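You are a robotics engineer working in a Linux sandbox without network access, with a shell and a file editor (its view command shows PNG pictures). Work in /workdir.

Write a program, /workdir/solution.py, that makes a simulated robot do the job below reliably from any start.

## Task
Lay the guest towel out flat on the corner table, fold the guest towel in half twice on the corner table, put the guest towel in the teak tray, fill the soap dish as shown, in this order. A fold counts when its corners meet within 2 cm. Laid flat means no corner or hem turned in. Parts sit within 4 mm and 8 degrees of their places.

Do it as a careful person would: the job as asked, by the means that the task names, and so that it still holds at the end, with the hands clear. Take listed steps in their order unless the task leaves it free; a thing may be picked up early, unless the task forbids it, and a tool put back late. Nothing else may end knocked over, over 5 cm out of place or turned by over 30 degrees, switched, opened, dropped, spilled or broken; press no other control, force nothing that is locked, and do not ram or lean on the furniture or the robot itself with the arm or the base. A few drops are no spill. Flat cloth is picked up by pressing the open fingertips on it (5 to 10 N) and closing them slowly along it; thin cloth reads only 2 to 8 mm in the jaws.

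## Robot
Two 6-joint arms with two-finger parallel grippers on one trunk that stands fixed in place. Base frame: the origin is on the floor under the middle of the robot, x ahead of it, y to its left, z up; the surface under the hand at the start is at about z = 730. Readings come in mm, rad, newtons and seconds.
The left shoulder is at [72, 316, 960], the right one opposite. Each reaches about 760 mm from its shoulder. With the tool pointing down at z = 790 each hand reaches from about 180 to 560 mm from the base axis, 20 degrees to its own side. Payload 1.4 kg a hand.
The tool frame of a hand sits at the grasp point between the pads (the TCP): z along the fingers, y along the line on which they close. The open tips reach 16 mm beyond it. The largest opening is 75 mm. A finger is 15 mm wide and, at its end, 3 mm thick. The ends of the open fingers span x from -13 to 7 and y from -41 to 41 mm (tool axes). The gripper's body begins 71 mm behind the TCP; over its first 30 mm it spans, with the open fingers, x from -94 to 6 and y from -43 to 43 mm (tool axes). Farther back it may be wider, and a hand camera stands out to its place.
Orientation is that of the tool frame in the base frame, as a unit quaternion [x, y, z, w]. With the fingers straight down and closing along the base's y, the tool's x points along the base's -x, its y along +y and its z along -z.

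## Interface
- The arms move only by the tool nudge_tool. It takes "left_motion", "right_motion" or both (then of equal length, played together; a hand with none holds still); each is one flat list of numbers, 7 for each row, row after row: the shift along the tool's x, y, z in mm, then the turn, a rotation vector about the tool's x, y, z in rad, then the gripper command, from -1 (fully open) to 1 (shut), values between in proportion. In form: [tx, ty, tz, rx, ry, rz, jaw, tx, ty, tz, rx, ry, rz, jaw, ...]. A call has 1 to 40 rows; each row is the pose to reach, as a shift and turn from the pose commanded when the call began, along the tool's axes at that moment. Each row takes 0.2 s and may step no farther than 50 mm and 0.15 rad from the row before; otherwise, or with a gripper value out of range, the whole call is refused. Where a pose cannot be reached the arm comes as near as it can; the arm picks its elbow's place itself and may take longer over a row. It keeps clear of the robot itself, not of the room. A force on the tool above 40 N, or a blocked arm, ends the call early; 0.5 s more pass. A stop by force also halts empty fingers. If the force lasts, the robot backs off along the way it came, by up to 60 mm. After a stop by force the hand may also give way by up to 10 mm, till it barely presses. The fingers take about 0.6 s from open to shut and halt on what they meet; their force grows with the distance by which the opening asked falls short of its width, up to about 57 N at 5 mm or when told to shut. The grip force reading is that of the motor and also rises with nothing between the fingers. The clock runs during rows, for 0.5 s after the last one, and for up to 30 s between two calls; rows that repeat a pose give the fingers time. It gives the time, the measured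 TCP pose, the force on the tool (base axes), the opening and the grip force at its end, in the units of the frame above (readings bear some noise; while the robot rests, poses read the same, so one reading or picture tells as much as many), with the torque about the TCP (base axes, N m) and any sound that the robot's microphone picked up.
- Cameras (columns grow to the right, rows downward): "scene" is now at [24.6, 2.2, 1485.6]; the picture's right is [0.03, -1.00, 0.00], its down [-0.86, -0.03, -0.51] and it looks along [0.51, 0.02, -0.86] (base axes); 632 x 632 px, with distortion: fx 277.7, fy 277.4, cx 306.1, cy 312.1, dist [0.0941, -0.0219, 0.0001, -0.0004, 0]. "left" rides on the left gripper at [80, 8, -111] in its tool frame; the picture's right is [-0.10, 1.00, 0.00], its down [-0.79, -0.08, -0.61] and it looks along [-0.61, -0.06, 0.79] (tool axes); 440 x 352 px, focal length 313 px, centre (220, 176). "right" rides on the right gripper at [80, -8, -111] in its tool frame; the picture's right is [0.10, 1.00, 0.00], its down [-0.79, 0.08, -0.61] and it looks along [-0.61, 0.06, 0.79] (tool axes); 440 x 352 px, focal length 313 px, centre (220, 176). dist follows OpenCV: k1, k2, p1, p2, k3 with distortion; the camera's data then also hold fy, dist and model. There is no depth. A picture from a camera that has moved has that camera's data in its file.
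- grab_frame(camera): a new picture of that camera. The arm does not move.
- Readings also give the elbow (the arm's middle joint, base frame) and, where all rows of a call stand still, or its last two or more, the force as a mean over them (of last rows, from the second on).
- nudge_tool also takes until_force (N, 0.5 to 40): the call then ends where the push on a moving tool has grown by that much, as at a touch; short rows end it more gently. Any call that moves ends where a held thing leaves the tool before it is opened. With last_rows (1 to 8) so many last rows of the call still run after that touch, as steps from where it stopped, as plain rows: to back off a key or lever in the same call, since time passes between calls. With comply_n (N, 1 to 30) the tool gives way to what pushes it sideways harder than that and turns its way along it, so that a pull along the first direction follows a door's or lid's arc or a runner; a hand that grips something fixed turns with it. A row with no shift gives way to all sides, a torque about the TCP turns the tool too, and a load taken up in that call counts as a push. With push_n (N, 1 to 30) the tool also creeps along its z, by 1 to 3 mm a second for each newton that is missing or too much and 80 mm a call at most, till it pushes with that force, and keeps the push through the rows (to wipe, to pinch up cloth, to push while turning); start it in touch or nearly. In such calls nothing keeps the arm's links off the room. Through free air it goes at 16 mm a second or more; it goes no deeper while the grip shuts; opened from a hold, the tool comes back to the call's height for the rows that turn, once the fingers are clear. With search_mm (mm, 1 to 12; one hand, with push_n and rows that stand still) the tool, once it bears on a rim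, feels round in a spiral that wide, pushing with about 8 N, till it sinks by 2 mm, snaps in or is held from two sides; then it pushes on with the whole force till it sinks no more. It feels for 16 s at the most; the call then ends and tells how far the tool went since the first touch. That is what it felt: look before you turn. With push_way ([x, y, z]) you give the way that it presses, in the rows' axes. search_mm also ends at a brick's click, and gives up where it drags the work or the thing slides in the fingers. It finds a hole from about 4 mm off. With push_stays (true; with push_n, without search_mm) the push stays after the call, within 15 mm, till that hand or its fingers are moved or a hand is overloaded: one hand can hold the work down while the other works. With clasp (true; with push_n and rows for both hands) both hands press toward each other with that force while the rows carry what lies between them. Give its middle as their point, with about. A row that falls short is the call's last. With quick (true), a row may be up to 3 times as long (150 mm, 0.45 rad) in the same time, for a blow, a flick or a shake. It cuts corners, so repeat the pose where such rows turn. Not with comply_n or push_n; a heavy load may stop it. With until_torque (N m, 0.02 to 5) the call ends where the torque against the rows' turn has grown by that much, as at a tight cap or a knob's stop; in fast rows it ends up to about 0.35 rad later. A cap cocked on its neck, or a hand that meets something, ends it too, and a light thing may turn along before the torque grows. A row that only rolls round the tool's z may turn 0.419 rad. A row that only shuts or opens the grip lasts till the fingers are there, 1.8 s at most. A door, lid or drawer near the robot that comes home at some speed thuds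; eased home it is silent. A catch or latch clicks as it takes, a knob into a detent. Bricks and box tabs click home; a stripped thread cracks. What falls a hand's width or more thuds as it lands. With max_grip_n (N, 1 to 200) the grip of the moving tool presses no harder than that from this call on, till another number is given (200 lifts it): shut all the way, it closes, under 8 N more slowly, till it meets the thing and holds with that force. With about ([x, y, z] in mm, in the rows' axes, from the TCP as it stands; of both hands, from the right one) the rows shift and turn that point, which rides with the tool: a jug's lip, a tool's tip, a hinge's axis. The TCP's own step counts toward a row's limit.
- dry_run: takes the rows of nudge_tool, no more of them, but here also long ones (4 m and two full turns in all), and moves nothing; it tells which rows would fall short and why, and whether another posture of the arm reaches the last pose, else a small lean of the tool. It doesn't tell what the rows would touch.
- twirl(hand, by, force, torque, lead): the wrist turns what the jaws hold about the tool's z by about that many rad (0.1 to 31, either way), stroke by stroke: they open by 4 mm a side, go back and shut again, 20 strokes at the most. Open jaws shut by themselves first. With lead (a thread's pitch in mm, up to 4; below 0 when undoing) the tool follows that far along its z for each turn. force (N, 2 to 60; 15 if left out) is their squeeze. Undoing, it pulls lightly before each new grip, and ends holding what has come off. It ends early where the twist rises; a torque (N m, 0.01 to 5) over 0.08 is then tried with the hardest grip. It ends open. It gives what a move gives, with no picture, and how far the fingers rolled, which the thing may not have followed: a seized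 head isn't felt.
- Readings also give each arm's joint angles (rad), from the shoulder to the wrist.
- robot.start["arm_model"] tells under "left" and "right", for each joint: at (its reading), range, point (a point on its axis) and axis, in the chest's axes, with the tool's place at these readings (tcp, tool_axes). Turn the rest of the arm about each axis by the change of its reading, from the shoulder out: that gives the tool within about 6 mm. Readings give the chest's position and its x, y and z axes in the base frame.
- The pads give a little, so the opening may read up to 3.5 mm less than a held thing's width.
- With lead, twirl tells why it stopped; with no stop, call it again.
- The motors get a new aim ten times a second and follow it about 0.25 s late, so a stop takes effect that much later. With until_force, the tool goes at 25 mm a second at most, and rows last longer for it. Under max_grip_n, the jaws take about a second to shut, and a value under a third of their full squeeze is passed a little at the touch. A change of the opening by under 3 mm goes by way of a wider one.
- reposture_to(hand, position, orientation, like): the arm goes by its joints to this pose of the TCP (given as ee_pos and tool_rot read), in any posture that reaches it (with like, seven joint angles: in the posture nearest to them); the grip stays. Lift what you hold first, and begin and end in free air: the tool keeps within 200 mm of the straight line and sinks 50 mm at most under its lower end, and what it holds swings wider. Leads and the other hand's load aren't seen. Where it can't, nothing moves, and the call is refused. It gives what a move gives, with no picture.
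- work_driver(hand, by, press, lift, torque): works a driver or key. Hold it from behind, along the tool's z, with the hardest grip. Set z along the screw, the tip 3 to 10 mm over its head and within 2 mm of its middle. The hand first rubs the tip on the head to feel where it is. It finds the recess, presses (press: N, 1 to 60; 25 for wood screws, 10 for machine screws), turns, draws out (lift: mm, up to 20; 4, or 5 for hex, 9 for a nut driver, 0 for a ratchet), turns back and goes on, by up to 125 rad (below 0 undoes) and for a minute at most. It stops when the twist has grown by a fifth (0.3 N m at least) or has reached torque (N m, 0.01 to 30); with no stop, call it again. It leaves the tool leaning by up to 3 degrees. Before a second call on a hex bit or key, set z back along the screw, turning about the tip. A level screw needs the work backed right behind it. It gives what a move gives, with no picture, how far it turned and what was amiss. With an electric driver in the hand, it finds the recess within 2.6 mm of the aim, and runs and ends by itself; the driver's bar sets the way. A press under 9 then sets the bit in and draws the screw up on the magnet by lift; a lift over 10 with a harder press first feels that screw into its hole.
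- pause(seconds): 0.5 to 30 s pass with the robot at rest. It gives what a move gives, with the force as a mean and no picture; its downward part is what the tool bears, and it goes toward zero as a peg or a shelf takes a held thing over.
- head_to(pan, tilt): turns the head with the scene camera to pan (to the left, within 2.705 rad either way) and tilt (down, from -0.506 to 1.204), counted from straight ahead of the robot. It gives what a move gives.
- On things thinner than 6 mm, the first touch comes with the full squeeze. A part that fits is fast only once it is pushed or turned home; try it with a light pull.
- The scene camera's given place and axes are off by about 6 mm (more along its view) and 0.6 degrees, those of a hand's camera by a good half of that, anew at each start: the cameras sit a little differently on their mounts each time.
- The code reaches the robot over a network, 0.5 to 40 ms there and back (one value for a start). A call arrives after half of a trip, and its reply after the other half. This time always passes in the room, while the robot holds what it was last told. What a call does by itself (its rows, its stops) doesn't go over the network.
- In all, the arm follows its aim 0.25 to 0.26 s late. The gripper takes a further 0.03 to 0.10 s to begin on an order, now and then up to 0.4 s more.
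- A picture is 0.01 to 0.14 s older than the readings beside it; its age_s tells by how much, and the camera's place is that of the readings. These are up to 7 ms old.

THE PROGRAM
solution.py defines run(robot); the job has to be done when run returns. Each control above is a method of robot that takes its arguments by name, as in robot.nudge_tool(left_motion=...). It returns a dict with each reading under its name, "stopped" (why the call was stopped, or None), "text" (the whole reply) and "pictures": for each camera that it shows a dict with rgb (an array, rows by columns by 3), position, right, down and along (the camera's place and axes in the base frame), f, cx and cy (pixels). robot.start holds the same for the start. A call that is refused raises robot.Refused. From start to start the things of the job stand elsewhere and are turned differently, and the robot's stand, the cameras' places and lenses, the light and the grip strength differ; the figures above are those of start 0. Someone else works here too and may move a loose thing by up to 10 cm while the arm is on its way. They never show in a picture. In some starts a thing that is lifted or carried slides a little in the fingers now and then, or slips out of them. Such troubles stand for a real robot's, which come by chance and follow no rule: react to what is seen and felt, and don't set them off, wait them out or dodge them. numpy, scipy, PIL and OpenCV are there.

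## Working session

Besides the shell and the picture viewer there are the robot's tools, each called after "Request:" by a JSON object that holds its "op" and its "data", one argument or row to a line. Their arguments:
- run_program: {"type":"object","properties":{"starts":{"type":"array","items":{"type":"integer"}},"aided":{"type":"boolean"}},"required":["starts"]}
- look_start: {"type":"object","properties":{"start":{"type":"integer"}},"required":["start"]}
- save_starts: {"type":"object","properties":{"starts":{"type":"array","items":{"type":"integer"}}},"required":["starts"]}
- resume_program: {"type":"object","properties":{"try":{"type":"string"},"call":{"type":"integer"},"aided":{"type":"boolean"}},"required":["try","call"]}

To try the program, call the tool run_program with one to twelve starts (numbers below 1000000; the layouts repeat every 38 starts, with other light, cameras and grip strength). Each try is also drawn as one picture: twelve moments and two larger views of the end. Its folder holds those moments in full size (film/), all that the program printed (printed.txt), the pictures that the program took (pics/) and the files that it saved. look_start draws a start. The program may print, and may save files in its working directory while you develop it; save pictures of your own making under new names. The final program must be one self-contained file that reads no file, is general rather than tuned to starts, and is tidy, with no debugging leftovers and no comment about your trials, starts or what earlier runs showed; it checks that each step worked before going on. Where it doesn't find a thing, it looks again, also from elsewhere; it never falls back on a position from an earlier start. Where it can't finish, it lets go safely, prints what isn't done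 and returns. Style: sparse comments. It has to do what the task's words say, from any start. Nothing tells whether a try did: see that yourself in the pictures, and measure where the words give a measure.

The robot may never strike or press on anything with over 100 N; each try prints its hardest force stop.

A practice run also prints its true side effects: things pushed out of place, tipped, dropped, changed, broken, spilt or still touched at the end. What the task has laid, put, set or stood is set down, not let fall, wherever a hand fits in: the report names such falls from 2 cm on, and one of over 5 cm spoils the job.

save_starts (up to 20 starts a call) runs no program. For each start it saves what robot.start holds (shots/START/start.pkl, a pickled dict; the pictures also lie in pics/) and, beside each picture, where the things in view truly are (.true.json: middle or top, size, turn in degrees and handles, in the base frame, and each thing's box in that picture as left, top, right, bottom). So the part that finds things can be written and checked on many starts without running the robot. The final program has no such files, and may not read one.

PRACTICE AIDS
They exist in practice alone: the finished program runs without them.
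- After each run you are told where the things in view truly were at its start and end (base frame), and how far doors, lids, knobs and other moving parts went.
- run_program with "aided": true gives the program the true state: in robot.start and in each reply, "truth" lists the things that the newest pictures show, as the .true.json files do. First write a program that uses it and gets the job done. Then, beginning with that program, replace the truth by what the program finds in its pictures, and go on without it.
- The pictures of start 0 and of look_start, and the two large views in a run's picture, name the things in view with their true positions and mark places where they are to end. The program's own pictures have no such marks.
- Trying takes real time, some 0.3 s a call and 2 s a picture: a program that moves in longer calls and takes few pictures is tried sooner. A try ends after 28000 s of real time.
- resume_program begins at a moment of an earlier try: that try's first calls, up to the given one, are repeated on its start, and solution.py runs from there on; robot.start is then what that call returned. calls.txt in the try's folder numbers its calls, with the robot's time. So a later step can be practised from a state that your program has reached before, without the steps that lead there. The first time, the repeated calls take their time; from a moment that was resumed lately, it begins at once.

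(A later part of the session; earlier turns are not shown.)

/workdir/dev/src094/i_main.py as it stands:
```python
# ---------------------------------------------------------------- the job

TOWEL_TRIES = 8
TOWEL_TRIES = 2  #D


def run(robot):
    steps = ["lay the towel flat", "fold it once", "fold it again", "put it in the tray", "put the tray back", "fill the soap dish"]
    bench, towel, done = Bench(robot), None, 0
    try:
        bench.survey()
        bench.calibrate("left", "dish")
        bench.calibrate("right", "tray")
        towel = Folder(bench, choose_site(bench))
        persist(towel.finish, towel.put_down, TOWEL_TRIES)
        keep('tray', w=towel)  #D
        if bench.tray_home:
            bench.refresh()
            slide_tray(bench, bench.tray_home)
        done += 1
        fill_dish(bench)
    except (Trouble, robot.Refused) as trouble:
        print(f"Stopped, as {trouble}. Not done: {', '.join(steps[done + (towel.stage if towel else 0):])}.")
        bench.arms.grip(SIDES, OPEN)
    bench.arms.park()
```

View /workdir/v/s.png

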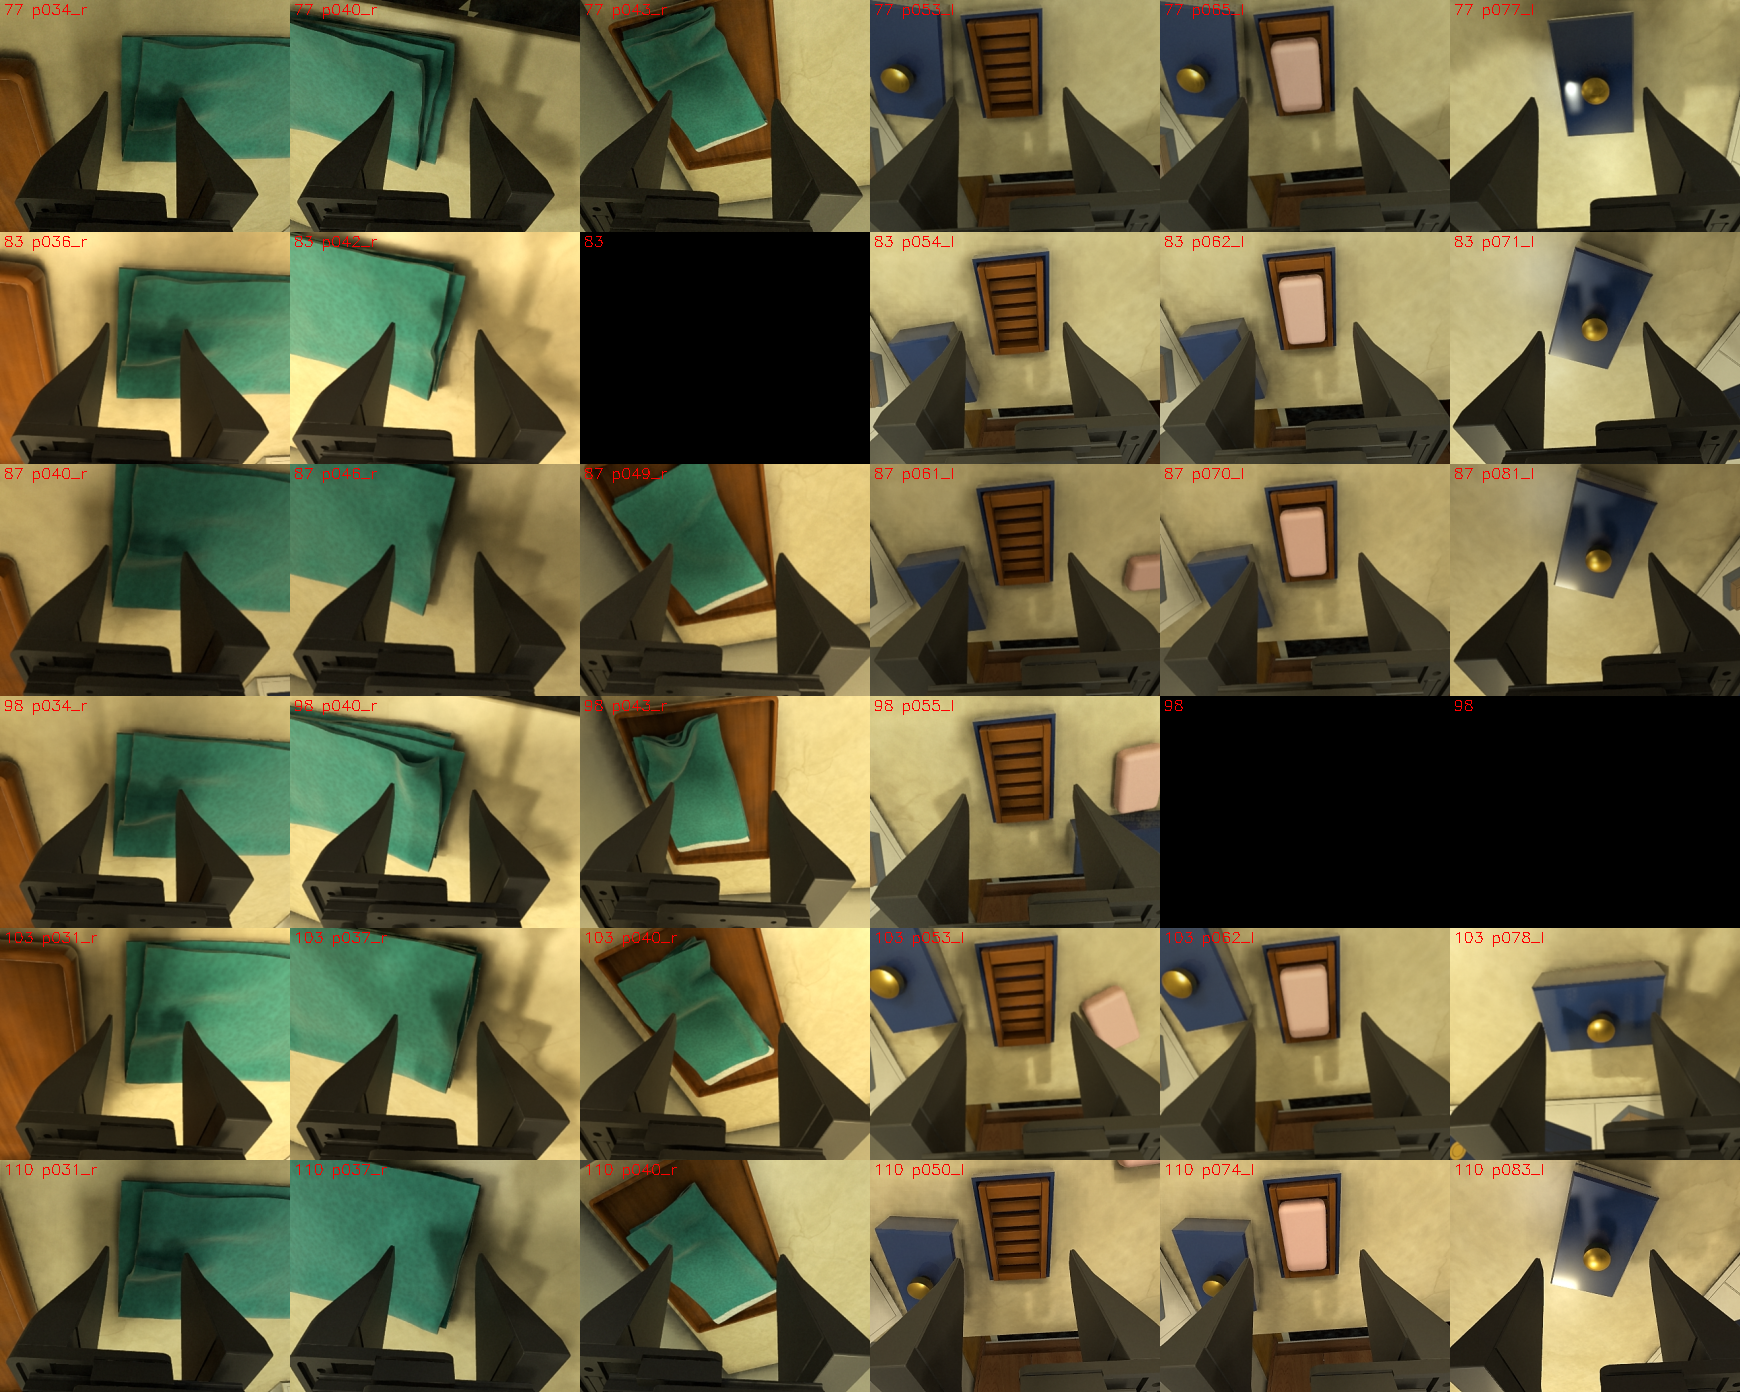

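```bash
cd /workdir; wc -l src/*.py; cat src/h_fold.py src/i_main.py
```

```text
  170 src/a_geom.py
  197 src/b_vision.py
  239 src/c_motion.py
  136 src/d_clothvision.py
  127 src/d_partvision.py
  174 src/e_bench.py
  253 src/f_parts.py
  334 src/g_towel.py
  196 src/h_fold.py
   24 src/i_main.py
 1850 total
# ---------------------------------------------------------------- folding

PLEAT = 25.0
END_GRIP = 43.0
TRAY_FLOOR = 6.0
# The least and greatest size of the towel after none, one and two folds.
FOLDED_SIZES = [((280, 480), (330, 530)), ((135, 480), (175, 530)), ((135, 222), (182, 268))]


class Folder(Towel):
    """Folds the flat towel and carries it to the tray."""

    def __init__(self, bench, site):
        super().__init__(bench, site)
        self.stage, self.sense = 0, 1

    def finish(self):
        """Goes on from the stage that the towel has reached."""
        steps = (self.lay_flat, self.fold_lengthwise, self.fold_across, self.put_in_tray)
        for step in steps[self.stage:]:
            step()
            self.stage += 1

    def folded(self, folds, leeway=0):
        """The Rect round the towel, if it has the shape that so many folds give."""
        box, dent = self.outline()
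        size = np.sort(box.size)
        if max(dent - 25 - 4 * folds, *np.abs(size - np.clip(size, *FOLDED_SIZES[folds]))) > leeway:
            self.stage = 0
            raise Trouble("the towel is out of shape")
        return box

    def take_edge(self, edge):
        """Pinches both corners of an edge; gives for each hand its stance, its spot on the edge and its offset."""
        arms, spots, stances, offsets = self.arms, {}, {}, {}
        corners = {side: fit_corner(self.view, corner_at(edge, -SIGNS[side]), 24) for side in SIDES}
        insets = {side: np.array([-PLEAT - 6, 21 * SIGNS[side]]) @ edge.axes for side in SIDES}
        for side in SIDES:
            point = at_height(corners[side].tip + insets[side], PRESS_Z)
            stances[side], _ = arms.stance(side, point, edge.yaw + np.array([1, -1]) * np.pi / 2, cant=0)
        arms.travel({side: np.append(tips_at(corners[side].tip + insets[side], stances[side], 32), PINCH_OPENING) for side in SIDES})
        views = {side: self.bench.look(side) for side in SIDES}
        seen = {side: sure_corner(views[side], corners[side]) for side in SIDES}
        for side, met in self.press({side: tips_at(seen[side].tip + insets[side], stances[side]) for side in SIDES}, 2).items():
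            tip = fit_corner(views[side], seen[side], 12, met[2]).tip
            spots[side] = np.array([-PLEAT, (met[:2] - tip) @ edge.axes[1]])
            offsets[side] = at_height(tip - corners[side].tip, met[2] - CLOTH_Z)
        note('spots', spots, offsets)  #D
        self.gather(SIDES)
        self.check_hold(SIDES)

        def poses(hem, height, tips=None):
            tips = tips or {side: corner_at(hem, -SIGNS[side]).tip for side in SIDES}
            return {side: tips_at(tips[side] + spots[side] @ hem.axes + offsets[side][:2],
                                  stances[side] + make_pose((0, 0), 0, hem.yaw - edge.yaw), height + offsets[side][2]) for side in SIDES}

        return poses

    def follow(self, stops, **options):
        self.arms.move({side: [stop[side] for stop in stops] for side in stops[0]}, **{"speed": 20, **options})
        self.check_hold(stops[0])

    def trail(self, edge, poses):
        """Lifts the held edge and trails the other one out under it; gives that hem."""
        back = PLEAT + min(self.run_up(edge.centre), 40)
        lift = [(-35, 85), (-25, 195), (back, 270)]
        down = [(back - 50, 242), (back - 130, 212), (back - 215, 140), (back - 228, 95)]
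        for _ in range(4):
            self.follow([poses(edge.moved(ahead), height) for ahead, height in lift], speed=25, rest=3)
            self.follow([poses(edge.moved(ahead), height) for ahead, height in down], rest=1)
            self.view = self.bench.look()
            hem = fit_hem(self.view, edge, CLOTH_Z)
            note('sheen', hem_sheen(self.view, hem), edge.local(hem.centre))  #D
            if hem_sheen(self.view, hem) < 0.08:
                return hem
            print('tucked')  #D
            lift = [(back - 245, 205), (back - 310, 230), (back - 320, 290), (back, 290), (back, 270)]
        self.stage = 0
        raise Trouble("the hem stays turned under")

    def fold_lengthwise(self):
        """Lifts the near edge, trails the far half out under it, and sets the corners on the lower ones."""
        arms, box = self.arms, self.folded(0)
        keep('flat', w=self)  #D
        edge = edge_of(Rect(box.centre, box.yaw, (TOWEL_WIDTH, TOWEL_LENGTH)), -1)
        poses = self.take_edge(edge)
        self.creased = True
        hem = self.trail(edge, poses)
        lower = {side: sure_corner(self.view, corner_at(hem, -SIGNS[side]), 9).tip for side in SIDES}
        note('hem', edge.local(hem.centre), np.degrees(hem.yaw - edge.yaw), lower)  #D
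        # The second fold starts from the left end if the right hand reaches that.
        self.sense = -1 if arms.slack("right", make_pose(lower["left"] - 60 * hem.axes[0], PRESS_Z, box.yaw))[0] > 5 else 1

        # The upper layer stays a little short, since it comes to lie inside the second fold.
        short = {side: np.array([0, 9] if SIGNS[side] == self.sense else [9, 11.5]) * [1, self.sense] for side in SIDES}

        def over(inside, height):
            return poses(hem, height, {side: lower[side] - (short[side] + [inside, 0]) @ hem.axes for side in SIDES})

        self.follow([over(95, 95), over(50, 75), over(11, 52), over(0, 34)], rest=1)
        arms.settle(over(0, 34), 2, 2)
        # Coming down backward keeps the corners from rolling under.
        arms.move({side: shifted(arms.aim[side], -5 * hem.axes[0], -24) for side in SIDES}, speed=9, rest=1)
        peek('down', ('scene',))  #D
        self.release(dict.fromkeys(SIDES, np.zeros(2)))

    def near_corner(self, view, end, layers):
        flank = -np.sign(end.axes[1] @ self.site.axes[0])
        return fit_corner(view, corner_at(end, flank), 21, stack_z(layers), 50)

    def take_end(self, end, layers):
        """Turns one end up against a fingertip that stands on the table, so that all layers are held; gives the pose."""
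        arms, corner = self.arms, self.near_corner(self.view, end, layers)
        ahead = unit(end.centre - corner.tip) @ end.axes[1] * end.axes[1]
        opening, step = 46 + 3 * layers, 5 * layers - 4
        inset = END_GRIP * ahead + (12 - opening / 2) * end.axes[0]
        stance, _ = arms.stance("right", at_height(corner.tip + inset, TOUCH_Z), angle_of(ahead), cant=0, lean=-step / opening * end.axes[0])
        arms.travel({"right": np.append(tips_at(corner.tip + inset + (32 - END_GRIP) * ahead, stance, 25 + LAYER * layers), opening)})
        seen = sure_corner(self.bench.look("right"), corner, z=stack_z(layers))
        note('end', seen.tip - corner.tip, seen.fit)  #D
        pose = tips_at(seen.tip + inset, stance, step / 2)
        arms.move({"right": shifted(pose, z=30)})
        met = self.press({"right": pose}, 1.5)["right"]
        peek('press', ['right'])  #D
        self.gather(["right"], 1.75 * layers)
        peek('held', ['right'])  #D
        self.check_hold(["right"])
        return tips_at(met[:2], stance, met[2] - CLOTH_Z)

    def fold_across(self):
        """Turns one end of the strip over on to the other."""
        pp('fold1')  #D
        arms, box, sense = self.arms, self.folded(1), self.sense
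        keep('strip', w=self)  #D
        strip = Rect(box.centre, box.yaw + np.pi / 2, box.size[::-1])
        start, end = self.take_end(edge_of(strip, -sense), 2), edge_of(strip, sense)

        def over(back, height, lean, nearer=0, turn=0):
            stance = make_pose((0, 0), 0, start[3] + wrap(end.yaw - strip.yaw, np.pi) + sense * turn, -lean * end.axes[0])
            return {"right": tips_at(end.world((-14 - back, sense * (end.size[1] / 2 - END_GRIP + nearer))), stance, height)}

        # The hand has to lean back as it lets go; the strip is drawn to where it can.
        room = np.clip(215 + strip.gap(self.bench.find("tray")), 0, 300) * (sense > 0)
        drag, lean = next(((drag, lean) for lean in np.arange(0.7, 0, -0.05) for drag in np.linspace(0, room, 30)
                           if arms.slack("right", over(drag + 10, 22, lean)["right"])[0] > 0), (room, 0))
        note('drag', sense, drag, lean)  #D
        self.follow([{"right": shifted(start, ahead * end.axes[0], height)} for ahead, height in ((60, 90), (75 - drag, 135))], rest=1)
        expected = end.moved(-drag)  #D
        if drag:
            self.view = self.bench.look()
            end = fit_hem(self.view, end.moved(20 - drag), stack_z(2))
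        corner = self.near_corner(self.view, end, 2)
        note('end', expected.local(end.centre), np.degrees(end.yaw - expected.yaw), corner.tip)  #D
        self.follow([over(235, 155, 0.5 * lean), over(125, 105, 0.85 * lean), over(65, 60, lean, 12)], rest=1)
        seen = sure_corner(self.bench.look("right"), corner, 42, stack_z(2), 45)
        note('target', seen.tip - corner.tip, seen.fit)  #D
        end.centre += seen.tip - corner_at(end, sense).tip
        # Backing up with a turn sheds the flap that may have flopped on top beside the fingers.
        self.follow([over(160, 130, 0.7 * lean, -25, 0.7), over(75, 90, lean, -38, 0.4), over(25, 50, lean, -5), over(0, 22, lean)],
                    speed=14, rest=1)
        arms.settle(over(0, 22, lean), 2, 2)
        peek('down', ['right']); note('K', *(tw() if _G['aided'] else []))  #D
        arms.move({"right": np.append(shifted(arms.aim["right"], z=13), 50)}, speed=12, rest=2)
        arms.move({"right": [shifted(arms.aim["right"], ahead * end.axes[0], rise) for ahead, rise in ((45, 15), (60, 70))]}, speed=15)

    def put_in_tray(self):
        """Lifts the folded towel by the end with the corners and trails it into the tray."""
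        pp('fold2')  #D
        arms, box = self.arms, self.folded(2)
        keep('q', w=self)  #D
        self.bench.refresh()
        tray = self.bench.sight_tray(self.site.yaw + self.sense * np.pi / 3)
        end = edge_of(Rect(box.centre, box.yaw + np.pi / 2, box.size[::-1]), self.sense)
        start = self.take_end(end, 4)
        inward = tray.axes[0]

        def over(back, aside, height, lean):
            xy = tray.world((back - 75, -self.sense * aside))
            heading = min(tray.yaw + self.sense * np.pi / 2, bearing("right", xy) + 1.9)
            return {"right": tips_at(xy, make_pose(xy, 0, heading, lean * inward), TRAY_FLOOR + height)}

        lifted = [{"right": make_pose(start[:2] - back * end.axes[0], start[2] + height, start[3], -lean * end.axes[0])}
                  for back, height, lean in ((50, 90, 0.5), (130, 280, 0.7))]
        self.follow(lifted + [over(217, -5, 270, 0.7)], rest=3)
        # The last stretch runs sideways, which draws out the flap that droops beside the fingers.
        self.follow([over(187, -5, 215, 0.7), over(102, -5, 180, 0.7), over(33, -5, 120, 0.6), over(6, 24, 85, 0.5),
                     over(0, 54, 50, 0.4), over(0, 37, 16, 0.4)], speed=13, rest=1)
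        peek('down', ['right'])  #D
        arms.move({"right": np.append(shifted(arms.aim["right"], -20 * inward, 4), 48)}, speed=12, rest=1)
        peek('open', ['right'])  #D
        arms.move({"right": shifted(arms.aim["right"], -15 * inward, 50)}, speed=15)
        pp('tray')  #D
        if norm(self.folded(2, 15).centre - self.bench.find("tray").centre) > 65:
            self.stage = 0
            raise Trouble("the towel does not lie in the tray")

# ---------------------------------------------------------------- the job

TOWEL_TRIES = 8


def run(robot):
    steps = ["lay the towel flat", "fold it once", "fold it again", "put it in the tray", "put the tray back", "fill the soap dish"]
    bench, towel, done = Bench(robot), None, 0
    try:
        bench.survey()
        bench.calibrate("left", "dish")
        bench.calibrate("right", "tray")
        towel = Folder(bench, choose_site(bench))
        persist(towel.finish, towel.put_down, TOWEL_TRIES)
        keep('tray', w=towel)  #D
        if bench.tray_home:
            bench.refresh()
            slide_tray(bench, bench.tray_home)
        done += 1
        fill_dish(bench)
    except (Trouble, robot.Refused) as trouble:
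        print(f"Stopped, as {trouble}. Not done: {', '.join(steps[done + (towel.stage if towel else 0):])}.")
        bench.arms.grip(SIDES, OPEN)
    bench.arms.park()
```

```bash
cd /workdir; cat src/f_parts.py
```

```text
# ---------------------------------------------------------------- the soap set

SEATS = {"drainer": 5.0, "bar": 19.0, "lid": 17.0}
GRIP_HEIGHTS = {"drainer": 11.0, "bar": 9.0, "lid": 36.0}
GRIP_WIDTHS = {"drainer": 56.0, "bar": 40.0, "lid": 20.0}
# How the hand may be turned against each part, and at what cost.
GRIP_TURNS = {"drainer": [(0.0, 0)], "bar": [(0.0, 0), (np.pi / 2, 0.8)],
              "lid": [(turn, 0.1 * abs(turn - np.pi / 2)) for turn in np.arange(8) * np.pi / 8]}
TOPS = {"tray": 40.0, "dish": 40.0, "lid": 53.0, "drainer": 22.0, "bar": 21.0}
HOVER = 24.0
SOMEWHERE_NEAR = (42, 20, 0.25, 0.02)


def vantages(view, name, place):
    """Shifts of the hand, rated by their shortness and by how they show both long and short edges of a thing."""
    shifts = product(*[np.arange(-90, 91, 15)] * 2, [0], [0], [0], [0])
    points, _, weights = edge_points(name, place - shifts, view.eye, 10)
    shown = (view.read(view.clear, points) * weights).reshape(-1, 2, 2, 20).sum((1, 3))
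    return shifts, np.minimum(shown, 6).prod(1) - norm(shifts) / 12


class Part:
    """One part of the soap set, moved by the left hand; a place is the pose of a thing's foot."""

    def __init__(self, bench, name):
        self.bench, self.arms, self.name = bench, bench.arms, name
        self.offset, self.turn, self.lean = np.zeros(3), 0.0, 0.0
        self.skew = np.zeros(2)

    @property
    def width(self):
        return SIZES["bar"][0] if self.name == "bar" and abs(np.sin(self.turn)) > 0.7 else GRIP_WIDTHS[self.name]

    @property
    def opening(self):
        return min(self.width + 22, OPEN)

    def hand_at(self, place, above=0):
        heading = place[3] + self.turn
        pose = make_pose(place[:2] - GRIP_HEIGHTS[self.name] * place[4:], place[2] + above, heading, self.lean * way(heading))
        pose[:3] += rot_z(heading) @ self.offset
        pose[3] = bearing("left", pose) + wrap(heading - bearing("left", pose))
        return pose

    def choose_grip(self, *places):
        """Finds a grip that suits all places; gives them, each turned the way round that it is to be met, and the cost."""
        options = []
        for turn, cost, lean in [(*grip, lean) for grip in GRIP_TURNS[self.name] for lean in np.arange(-0.5, 0.71, 0.05)]:
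            self.turn, self.lean = turn, lean
            self.offset = np.array([-4 * np.sin(lean), 0, GRIP_HEIGHTS[self.name] + 7 + (TIP - 7) * np.cos(lean)])
            cost, chosen = cost + abs(lean), []
            for place in places:
                ways = [place, place + make_pose((0, 0), 0, np.pi)]
                slack = np.min([self.arms.slack("left", [self.hand_at(one, above) for one in ways]) for above in (-5, 45)], 0)
                cost += 0.02 * max(15 - slack.max(), 0) + 0.08 * max(3 - slack.max(), 0)
                chosen.append(ways[slack.argmax()])
            options.append((cost, turn, lean, self.offset, chosen))
        cost, self.turn, self.lean, self.offset, chosen = min(options, key=lambda option: option[0])
        note('grip', self.name, cost, np.degrees(self.turn), self.lean)  #D
        return *chosen, cost

    def view_of(self, place):
        """Looks at a place from the posture in which it is to be met."""
        pose = self.hand_at(place, 10 - GRIP_HEIGHTS[self.name])
        pose[:3] += frame(pose) @ (15, 0, -60)
        self.arms.travel({"left": np.append(pose, OPEN)})
        return self.bench.look("left")

    def locate(self, view, name, place, doubt=SOMEWHERE_NEAR, least=0.28):
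        """Finds a thing in the hand's own reckoning."""
        found, fit = fit_part(view, name, place, doubt)
        note('locate', name, found[:3] - place[:3], np.degrees(found[3:] - place[3:]), fit)  #D
        if fit < least:
            raise Trouble(f"the {name} is not where it was")
        return found

    def is_held(self):
        return self.arms.aim["left"][6] == SHUT and abs(self.arms.gap("left") - self.width) < 7

    def look_past(self):
        """Notes where the part is in the fingers, and gives the view of what lies round it."""
        if not self.is_held():
            raise Trouble(f"the {self.name} is not in the fingers")
        view, size = self.bench.look("left"), SIZES[self.name]
        hand = view.hand
        guess = np.append(hand[:3] - rot_z(hand[3]) @ self.offset, [hand[3] - self.turn, 0, 0])
        place = self.locate(view, self.name, guess, (12, 1, 0.13, 0.05))
        if norm(place[4:]) > 0.16:
            raise Trouble(f"the {self.name} has tipped in the fingers")
        self.offset, self.turn = rot_z(-hand[3]) @ (hand - place)[:3], hand[3] - place[3]
        view.hide(box_points(Rect(place, place[3], size), size[2]) + UP * (place[2] - TABLE_Z))
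        return view

    def pick(self, place):
        arms = self.arms
        arms.grip(["left"], self.opening)
        for above in (HOVER - 4, HOVER - 14, 0):
            arms.settle({"left": self.hand_at(place, above)}, 1.5, 1 + (above == 0))
        arms.grip(["left"], SHUT, speed=OPEN, rest=3, max_grip_n=30)
        self.offset[2] = arms.pose("left")[2] - place[2]
        arms.move({"left": shifted(arms.aim["left"], z=40)}, speed=12, rest=1)
        self.look_past()

    def fetch(self, place):
        view = self.view_of(place)
        found, fit = fit_part(view, self.name, place, SOMEWHERE_NEAR)
        if fit < 0.42:
            # A part that has slipped from the fingers may lean on something.
            leaning = [place + make_pose((0, 0), 12, 0, 0.28 * way(place[3] + k * np.pi / 2)) for k in range(4)]
            found, _ = best_fit(view, self.name, [found, place] + leaning, (42, 10, 0.5, 0.05))
        found = self.locate(view, self.name, found, (3, 2, 0.03, 0.02))
        self.skew = found[:2] - place[:2]
        self.arms.move({"left": self.hand_at(found, HOVER + 4)}, speed=20, rest=1)
        self.pick(self.locate(self.bench.look("left"), self.name, found, (9, 4, 0.07, 0.02), 0.42))

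    def carry(self, place):
        """Takes the part over a place, no higher than the things on its way call for."""
        path = np.linspace(self.arms.aim["left"][:2], place[:2], 12)
        tops = [TOPS[name] for name, rect in self.bench.things.items() if name != self.name and rect.distance(path).min() < 100]
        goal = self.hand_at(place, max(tops, default=12) + 18)
        self.arms.travel({"left": goal}, speed=20, safe=goal[2])

    def lower(self, seat):
        """Lowers the part until it bears; gives how far it stays above its seat."""
        arms, limit = self.arms, 16
        for _ in range(16):
            miss = seat - arms.pose("left")
            height, miss[2] = -miss[2], -5
            arms.move({"left": arms.aim["left"][:6] + np.clip(miss, -6, 6) * [1, 1, 1, 0.5, 0, 0]})
            above, force = arms.pose("left")[2] - seat[2], arms.reading["left_ft_force"][2]
            if height - above > 3.5:
                limit = force + 4
            if force > limit or above < -12:
                break
        note('down', arms.pose('left')[:2] - seat[:2], above, 'true', '')  #D
        return above

    def let_go(self):
        arms = self.arms
        arms.move({"left": arms.deeper("left", -max(arms.reading["left_ft_force"][2] - 1, 0) * arms.give("left"))})
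        arms.grip(["left"], self.opening, speed=OPEN, rest=2, max_grip_n=200)
        arms.move({"left": shifted(arms.aim["left"], z=50)}, speed=15)

    def free_spot(self):
        """The nearest place with room all round at which the part is easy to take again."""
        bench, here = self.bench, self.arms.aim["left"]
        others = [rect for name, rect in bench.things.items() if name != self.name] + [bench.card] + bench.reserved
        spots = [Rect(bench.table.world(spot[:2]), bench.table.yaw + spot[2] - self.turn, SIZES[self.name])
                 for spot in product(np.arange(-260, 150, 20), np.arange(0, 540, 20), [-np.pi / 2, 0, np.pi / 2])]
        slacks = self.arms.slack("left", [self.hand_at(place_of(spot), -10) for spot in spots])

        def cost(spot, slack):
            margins = [spot.gap(other) - 50 for other in others]
            margins += [-2 * (bench.table.distance(spot.corners()).max() + 20), 3 * (slack - 5),
                        0.5 * (spot.centre[0] - 290), 0.5 * (470 - norm(spot.centre - BASES["left"]))]
            return norm(spot.centre - here[:2]) - (np.minimum(margins, 0) ** 3).sum() / 20

        return shifted(place_of(spots[np.argmin(list(map(cost, spots, slacks)))]), self.skew)

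    def put_down(self):
        """Empties the hand on a free spot."""
        if self.is_held():
            spot = self.free_spot()
            self.carry(spot)
            if self.is_held():
                self.lower(self.hand_at(spot))
        self.let_go()
        self.bench.refresh()

    def set_aside(self):
        start, _ = self.choose_grip(place_of(self.bench.find(self.name)))
        self.fetch(start)
        self.put_down()

    def confirm_dish(self, dish):
        """Makes sure that the dish still stands under the held part, which may hide it."""
        arms, view, over = self.arms, self.look_past(), self.arms.aim["left"][:6]
        shifts, merits = vantages(view, "dish", dish)
        shift = shifts[np.argmax(merits + np.minimum(arms.slack("left", over + shifts), 0))]
        note('vantage', shift[:2], merits.max())  #D
        if shift.any():
            arms.move({"left": [shifted(over, z=12), shifted(over + shift, z=12)]}, speed=15, rest=1)
            view = self.look_past()
            arms.move({"left": shifted(over, z=12)}, speed=15)
        return self.locate(view, "dish", dish, (12, 0.5, 0.07, 0.01))

    def line_up(self, dish):
        """Brings the held part right over the dish; gives the hand's pose once it is seated."""
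        for _ in range(4):
            self.arms.settle({"left": self.hand_at(dish, SEATS[self.name] + HOVER)}, 0.8, 4)
            view = self.look_past()
            seen, fit = fit_part(view, "dish", dish, (6, 0.5, 0.03, 0.01))
            note('dish', seen[:3] - dish[:3], fit, 'true', rel(self.name))  #D
            dish = seen if fit > 0.35 else dish
            seat = self.hand_at(dish, SEATS[self.name])
            note('miss', (seat - view.hand)[:2], np.degrees(seat - view.hand)[3])  #D
            if norm(seat[:2] - view.hand[:2]) < 1.3:
                break
        return seat

    def check_seat(self, dish):
        """Looks whether the part sits in its place, and takes it up again if not."""
        shape = "seated " + self.name
        rise = SIZES[self.name][2] - SIZES[shape][2]
        view = self.view_of(shifted(dish, z=SEATS[self.name]))
        if self.name != "lid":
            dish = fit_part(view, "dish", dish, (24, 2, 0.07, 0.02))[0]
        seat = shifted(dish, z=SEATS[self.name] + rise)
        # The rounded bar does not show its height; it is judged by its place alone.
        doubt, leeway = ((42, 0.3, 0.25, 0.005), 4.5) if self.name == "bar" else ((42, 9, 0.25, 0.1), 8)
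        found = self.locate(view, shape, seat, doubt)
        if self.name == "bar" and view.read(view.colours["pink"], found[:3] + product([-12, 0, 12], [-12, 0, 12], [10])).max() < 0.3:
            raise Trouble("the bar is not in sight")
        off = found - seat
        note('SEAT', off[:3], np.degrees(off[3:]), 'true', rel(self.name))  #D
        if norm(off[:2]) > leeway or off[2] > 5.5 or abs(off[3]) > 0.1 or norm(off[4:]) > 0.095:
            self.pick(shifted(found, z=2 - rise))
            raise Trouble(f"the {self.name} does not sit in its place")

    def stack(self):
        """Puts the part into or on to the dish."""
        bench = self.bench
        if "dish" not in bench.things:
            self.set_aside()
        if self.name not in bench.things:
            return self.check_seat(self.choose_grip(place_of(bench.find("dish")))[0])
        for last in (False, True):
            start, dish, cost = self.choose_grip(place_of(bench.find(self.name)), place_of(bench.find("dish")))
            if last or cost < 0.45 and bench.find(self.name).gap(bench.find("dish")) > 4:
                break
            self.set_aside()
        dish = self.locate(self.view_of(dish), "dish", dish)
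        self.fetch(start)
        self.carry(dish)
        dish = self.confirm_dish(dish)
        for dither in (0, 0, 1.5, -1.5, 0):
            seat = self.line_up(dish)
            if self.lower(shifted(seat, dither * way(seat[3]))) < 5.5:
                break
        self.let_go()
        self.check_seat(dish)


def fill_dish(bench):
    bench.reserved = []
    for name in SEATS:
        part = Part(bench, name)
        bench.refresh()
        persist(part.stack, part.put_down, 5)
        bench.stacked.append(name)
        print(name, rel(name))  #D
```

```bash
cd /workdir; ls runs/095_start77; for s in 77 83 87 98 103 110; do echo == $s; tail -n 1 runs/095_start$s/calls.txt | cut -c1-150; cat runs/095_start$s/printed.txt | cut -c1-200 | head -20; done; cat src/e_bench.py
```

```text
calls.txt
film
film.png
keep_flat128.pkl
keep_q168.pkl
keep_strip148.pkl
keep_tray187.pkl
log.txt
p001_s.pkl
p002_s.pkl
p003_l.pkl
p004_l.pkl
p005_l.pkl
p006_r.pkl
p007_r.pkl
p008_r.pkl
p009_s.pkl
p010_s.pkl
p011_s.pkl
p012_r.pkl
p013_s.pkl
p014_l.pkl
p015_l.pkl
p016_l.pkl
p017_s.pkl
p018_s.pkl
p019_r.pkl
p020_s.pkl
p021_l.pkl
p022_s.pkl
p023_s.pkl
p024_l.pkl
p025_s.pkl
p026_l.pkl
p027_r.pkl
p028_s.pkl
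p029_s.pkl
p030_l.pkl
p031_r.pkl
p032_s.pkl
p033_s.pkl
p034_r.pkl
p035_s.pkl
p036_r.pkl
p037_s.pkl
p038_s.pkl
p039_r.pkl
p040_r.pkl
p041_s.pkl
p042_s.pkl
p043_r.pkl
p044_s.pkl
p045_s.pkl
p046_l.pkl
p047_l.pkl
p048_l.pkl
p049_l.pkl
p050_l.pkl
p051_l.pkl
p052_l.pkl
p053_l.pkl
p054_s.pkl
p055_l.pkl
p056_l.pkl
p057_l.pkl
p058_l.pkl
p059_l.pkl
p060_l.pkl
p061_l.pkl
p062_l.pkl
p063_l.pkl
p064_l.pkl
p065_l.pkl
p066_s.pkl
p067_l.pkl
p068_l.pkl
p069_l.pkl
p070_l.pkl
p071_l.pkl
p072_l.pkl
p073_l.pkl
p074_l.pkl
p075_l.pkl
p076_l.pkl
p077_l.pkl
pics
printed.txt
solution.py
== 77
337 559.9 s nudge_tool
drainer 
bar 
lid 
calls 337 sim 559.9 real 1419
== 83
314 537.5 s nudge_tool
! bar is not in the fingers
empty
drainer 
bar 
lid 
calls 314 sim 537.5 real 1461
== 87
405 709.6 s nudge_tool
swap
swap
empty
drainer 
bar 
lid 
calls 405 sim 709.6 real 2121
== 98
279 502.3 s nudge_tool
drainer 
! dish is not where it was
! dish is not where it was
! dish is not where it was
! dish is not where it was
! dish is not where it was
Stopped, as the dish is not where it was. Not done: fill the soap dish.
calls 279 sim 502.3 real 1251
== 103
345 579.4 s nudge_tool
drainer 
bar 
! dish is not where it was
lid 
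calls 345 sim 579.4 real 1494
== 110
355 608.4 s nudge_tool
drainer 
! bar is not where it was
! bar is not in the fingers
! bar is not in the fingers
bar 
lid 
calls 355 sim 608.4 real 1479
# ---------------------------------------------------------------- the workplace

CLEARANCE = 32.0
RIM_OPENING = 54.0


class Bench:
    """The robot together with what it has seen of the table."""

    def __init__(self, robot):
        self.robot, self.arms = robot, Arms(robot)
        self.table = self.card = self.tray_home = None
        self.things, self.stacked, self.reserved = {}, [], []
        self.mounts = {side: np.zeros(3) for side in SIDES}

    def shoot(self, side):
        hand = self.arms.pose(side)
        return self.robot.grab_frame(camera=side)["pictures"][side], hand, self.arms.as_read(side, hand), self.arms.gap(side)

    def look(self, camera="scene"):
        if camera in SIDES:
            return HandView(*self.shoot(camera), self.mounts[camera])
        return View(self.robot.grab_frame(camera=camera)["pictures"][camera])

    def views(self):
        """Pictures of the table: first as the head stands, then with it turned to either side."""
        pan, tilt = self.robot.start["head pan, tilt"]
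        self.arms.park()
        yield self.look()
        for turn in (0.35, -0.35):
            self.robot.head_to(pan=pan + turn, tilt=tilt)
            view = self.look()
            self.robot.head_to(pan=pan, tilt=tilt)
            yield view

    def find(self, name):
        if name not in self.things:
            raise Trouble(f"the {name} is not in sight")
        return self.things[name]

    def shoot_at(self, side, name, heading):
        length = SIZES[name][0]
        pose = make_pose(self.find(name).centre - 0.38 * length * way(heading), TABLE_Z + 45 + 0.5 * length, heading)
        ahead = bearing(side, pose)
        pose[3] = ahead + np.clip(wrap(heading - ahead), -1.8, 1.8)
        self.arms.travel({side: np.append(pose, OPEN)})
        return self.shoot(side)

    def sight_tray(self, heading):
        """The tray in the right hand's own reckoning."""
        view = HandView(*self.shoot_at("right", "tray", heading), self.mounts["right"])
        guess, doubt = place_of(self.find("tray")), (54, 10, 0.12, 0.06)
        place, fit = fit_part(view, "tray", guess, doubt)
        if fit < 0.5:
            place, _ = best_fit(view, "tray", [place, shifted(guess, z=25)], doubt)
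        place, fit = fit_part(view, "tray", place, (15, 10, 0.06, 0.06))
        note('tray seen', place[:3] - guess[:3], np.degrees(place[4:]), fit)  #D
        if fit < 0.3:
            raise Trouble("the tray is not where it was")
        # The tray stands level, so any lean that it shows is the hand's own.
        centre = place[:2] - place[4:] * (view.hand[2] - place[2])
        return Rect(centre, self.table.yaw + wrap(place[3] - self.table.yaw, np.pi), SIZES["tray"])

    def calibrate(self, side, name):
        """Learns the camera's mount from the fingers, and the hand's tilt from a thing that stands level."""
        arms = self.arms
        for _ in range(3):
            rect = self.find(name)
            shots = [self.shoot_at(side, name, bearing(side, rect.centre) + turn) for turn in (-0.7, 0, 0.7)]
            self.mounts[side] = find_mount([HandView(*shot, np.zeros(3)) for shot in shots])
            tilts = []
            for shot in shots:
                view = HandView(*shot, self.mounts[side])
                place, fit = fit_part(view, name, place_of(rect), (42, 20, 0.18, 0.08))
                note('calib', side, self.mounts[side], fit, place[:3] - [*rect.centre, TABLE_Z], np.degrees(Rect((0, 0), bearing(side, view.hand), (0, 0)).local(-place[4:])))  #D
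                if fit > 0.35:
                    tilts.append(Rect((0, 0), bearing(side, view.hand), (0, 0)).local(-place[4:]))
            if len(tilts) > 1:
                return arms.add_tilt(side, np.median(tilts, 0))
            self.refresh()
        raise Trouble(f"the {name} is not in sight")

    def survey(self):
        for view in self.views():
            self.table = find_table(view)
            self.card = self.table and find_card(view, self.table)
            if self.card:
                break
        else:
            raise Trouble("the table is not in sight")
        table, card, (depth, length) = self.table, self.card, TABLE_SIZE
        walls = [Rect(table.world((depth / 2 + 200, 0)), table.yaw, (400, 3000)),
                 Rect(table.world((0, -length / 2 - 200)), table.yaw, (3000, 400))]
        self.arms.obstacles += [(wall, 0, 2500) for wall in walls] + [(walls[1].grown(200), 1380, 2500)]
        for up in np.linspace(0, CARD_HEIGHT, 5, endpoint=False):
            slab = Rect(card.world((up * CARD_SLOPE + 60, 0)), card.yaw, (120, CARD_WIDTH + 20))
            self.arms.obstacles.append((slab, TABLE_Z, TABLE_Z + up + CARD_HEIGHT / 5))
        self.arms.swing["right"] = np.clip((table.corners()[:, 1].min() + 560) / 350, -1.1, 0)
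        self.refresh()

    def refresh(self):
        """Parks the hands and finds the things anew."""
        self.things = {}
        for view in self.views():
            self.things = max(self.things, find_things(view, self.table, self.card, self.stacked), key=len)
            if len(self.things) + len(self.stacked) == len(COLOURS):
                break


def choose_site(bench):
    """The patch of table for the flat towel that is easiest to reach and to clear."""
    table, things = bench.table, bench.things

    def cost(site):
        corners = site.corners()
        behind_plate = np.maximum(corners[:, 0] - PLATE_FRONT - 55, np.abs(corners[:, 1]) - PLATE_SIDE - 130)
        margins = [-table.distance(corners).max() - 22, behind_plate.min(), site.gap(bench.card) - 25,
                   site.gap(bench.find("dish")) - CLEARANCE]
        reaches = np.array([norm(corners[0] - BASES["left"]), norm(corners[1] - BASES["right"])])
        gaps = np.array([site.gap(rect) for rect in things.values()])
        return (-0.5 * np.minimum(margins, 0).sum() + (np.maximum(reaches - 500, 0) ** 2).sum() / 8000
                + (gaps < CLEARANCE).sum() + ramp(gaps, 80, CLEARANCE).sum() + reaches.sum() / 1000)

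    spots = table.world(product(np.arange(-125, -50, 5), np.arange(-30, 101, 5)))
    return min((Rect(spot, table.yaw, (TOWEL_WIDTH, TOWEL_LENGTH)) for spot in spots), key=cost)


def tray_berth(bench, site):
    """The place nearest to the tray's own that leaves the site free."""
    table, tray = bench.table, bench.find("tray")
    skew = wrap(table.yaw - tray.yaw, np.pi)
    for share in (0, 0.5, 1):
        for shift in np.arange(0, 400, 5):
            berth = Rect(tray.centre - shift * table.axes[1], tray.yaw + share * skew, tray.size)
            if table.local(berth.corners())[:, 1].min() < 18 - TABLE_SIZE[1] / 2:
                break
            if site.gap(berth) > CLEARANCE + 45:
                return berth
    return berth


def slide_tray(bench, goal):
    """Slides the tray by its left rim."""
    arms = bench.arms

    def miss():
        tray = bench.find("tray")
        return np.append(goal.centre - tray.centre, wrap(goal.yaw - tray.yaw, np.pi))

    def slide():
        tray = bench.sight_tray(bearing("right", bench.find("tray").centre))
        track = [Rect(place, place[2], tray.size) for place in [*tray.centre, tray.yaw] + np.linspace(0, miss(), 3)]
        rims = [rect.world((0, tray.size[1] / 2 - 2)) for rect in track]
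        grasp, cost = arms.stance("right", at_height(rims[0], TABLE_Z + SIZES["tray"][2]), tray.yaw + np.array([0, np.pi]), cant=0.25)
        if np.isinf(cost):
            raise Trouble("the tray is out of reach")
        arms.travel({"right": np.append(shifted(grasp, z=40), RIM_OPENING)})
        arms.settle({"right": shifted(grasp, z=30)}, 2, 2)
        arms.move({"right": shifted(arms.aim["right"], z=-30)}, speed=15, rest=1)
        peek('rim', ['right'])  #D
        arms.grip(["right"], SHUT, speed=14)
        if arms.gap("right") > 1:
            bench.tray_home = bench.tray_home or bench.find("tray")
            arms.move({"right": [make_pose(rim, grasp[2] + 2, grasp[3] + rect.yaw - tray.yaw, grasp[4:])
                                 for rim, rect in zip(rims[1:], track[1:])]}, speed=12, rest=1)
        arms.grip(["right"], RIM_OPENING, rest=1)
        bench.refresh()
        note('tray off', miss())  #D
        if norm(miss()[:2]) > 22 or abs(miss()[2]) > 0.17:
            raise Trouble("the tray did not slide to its place")

    persist(slide, bench.refresh, 4)
```

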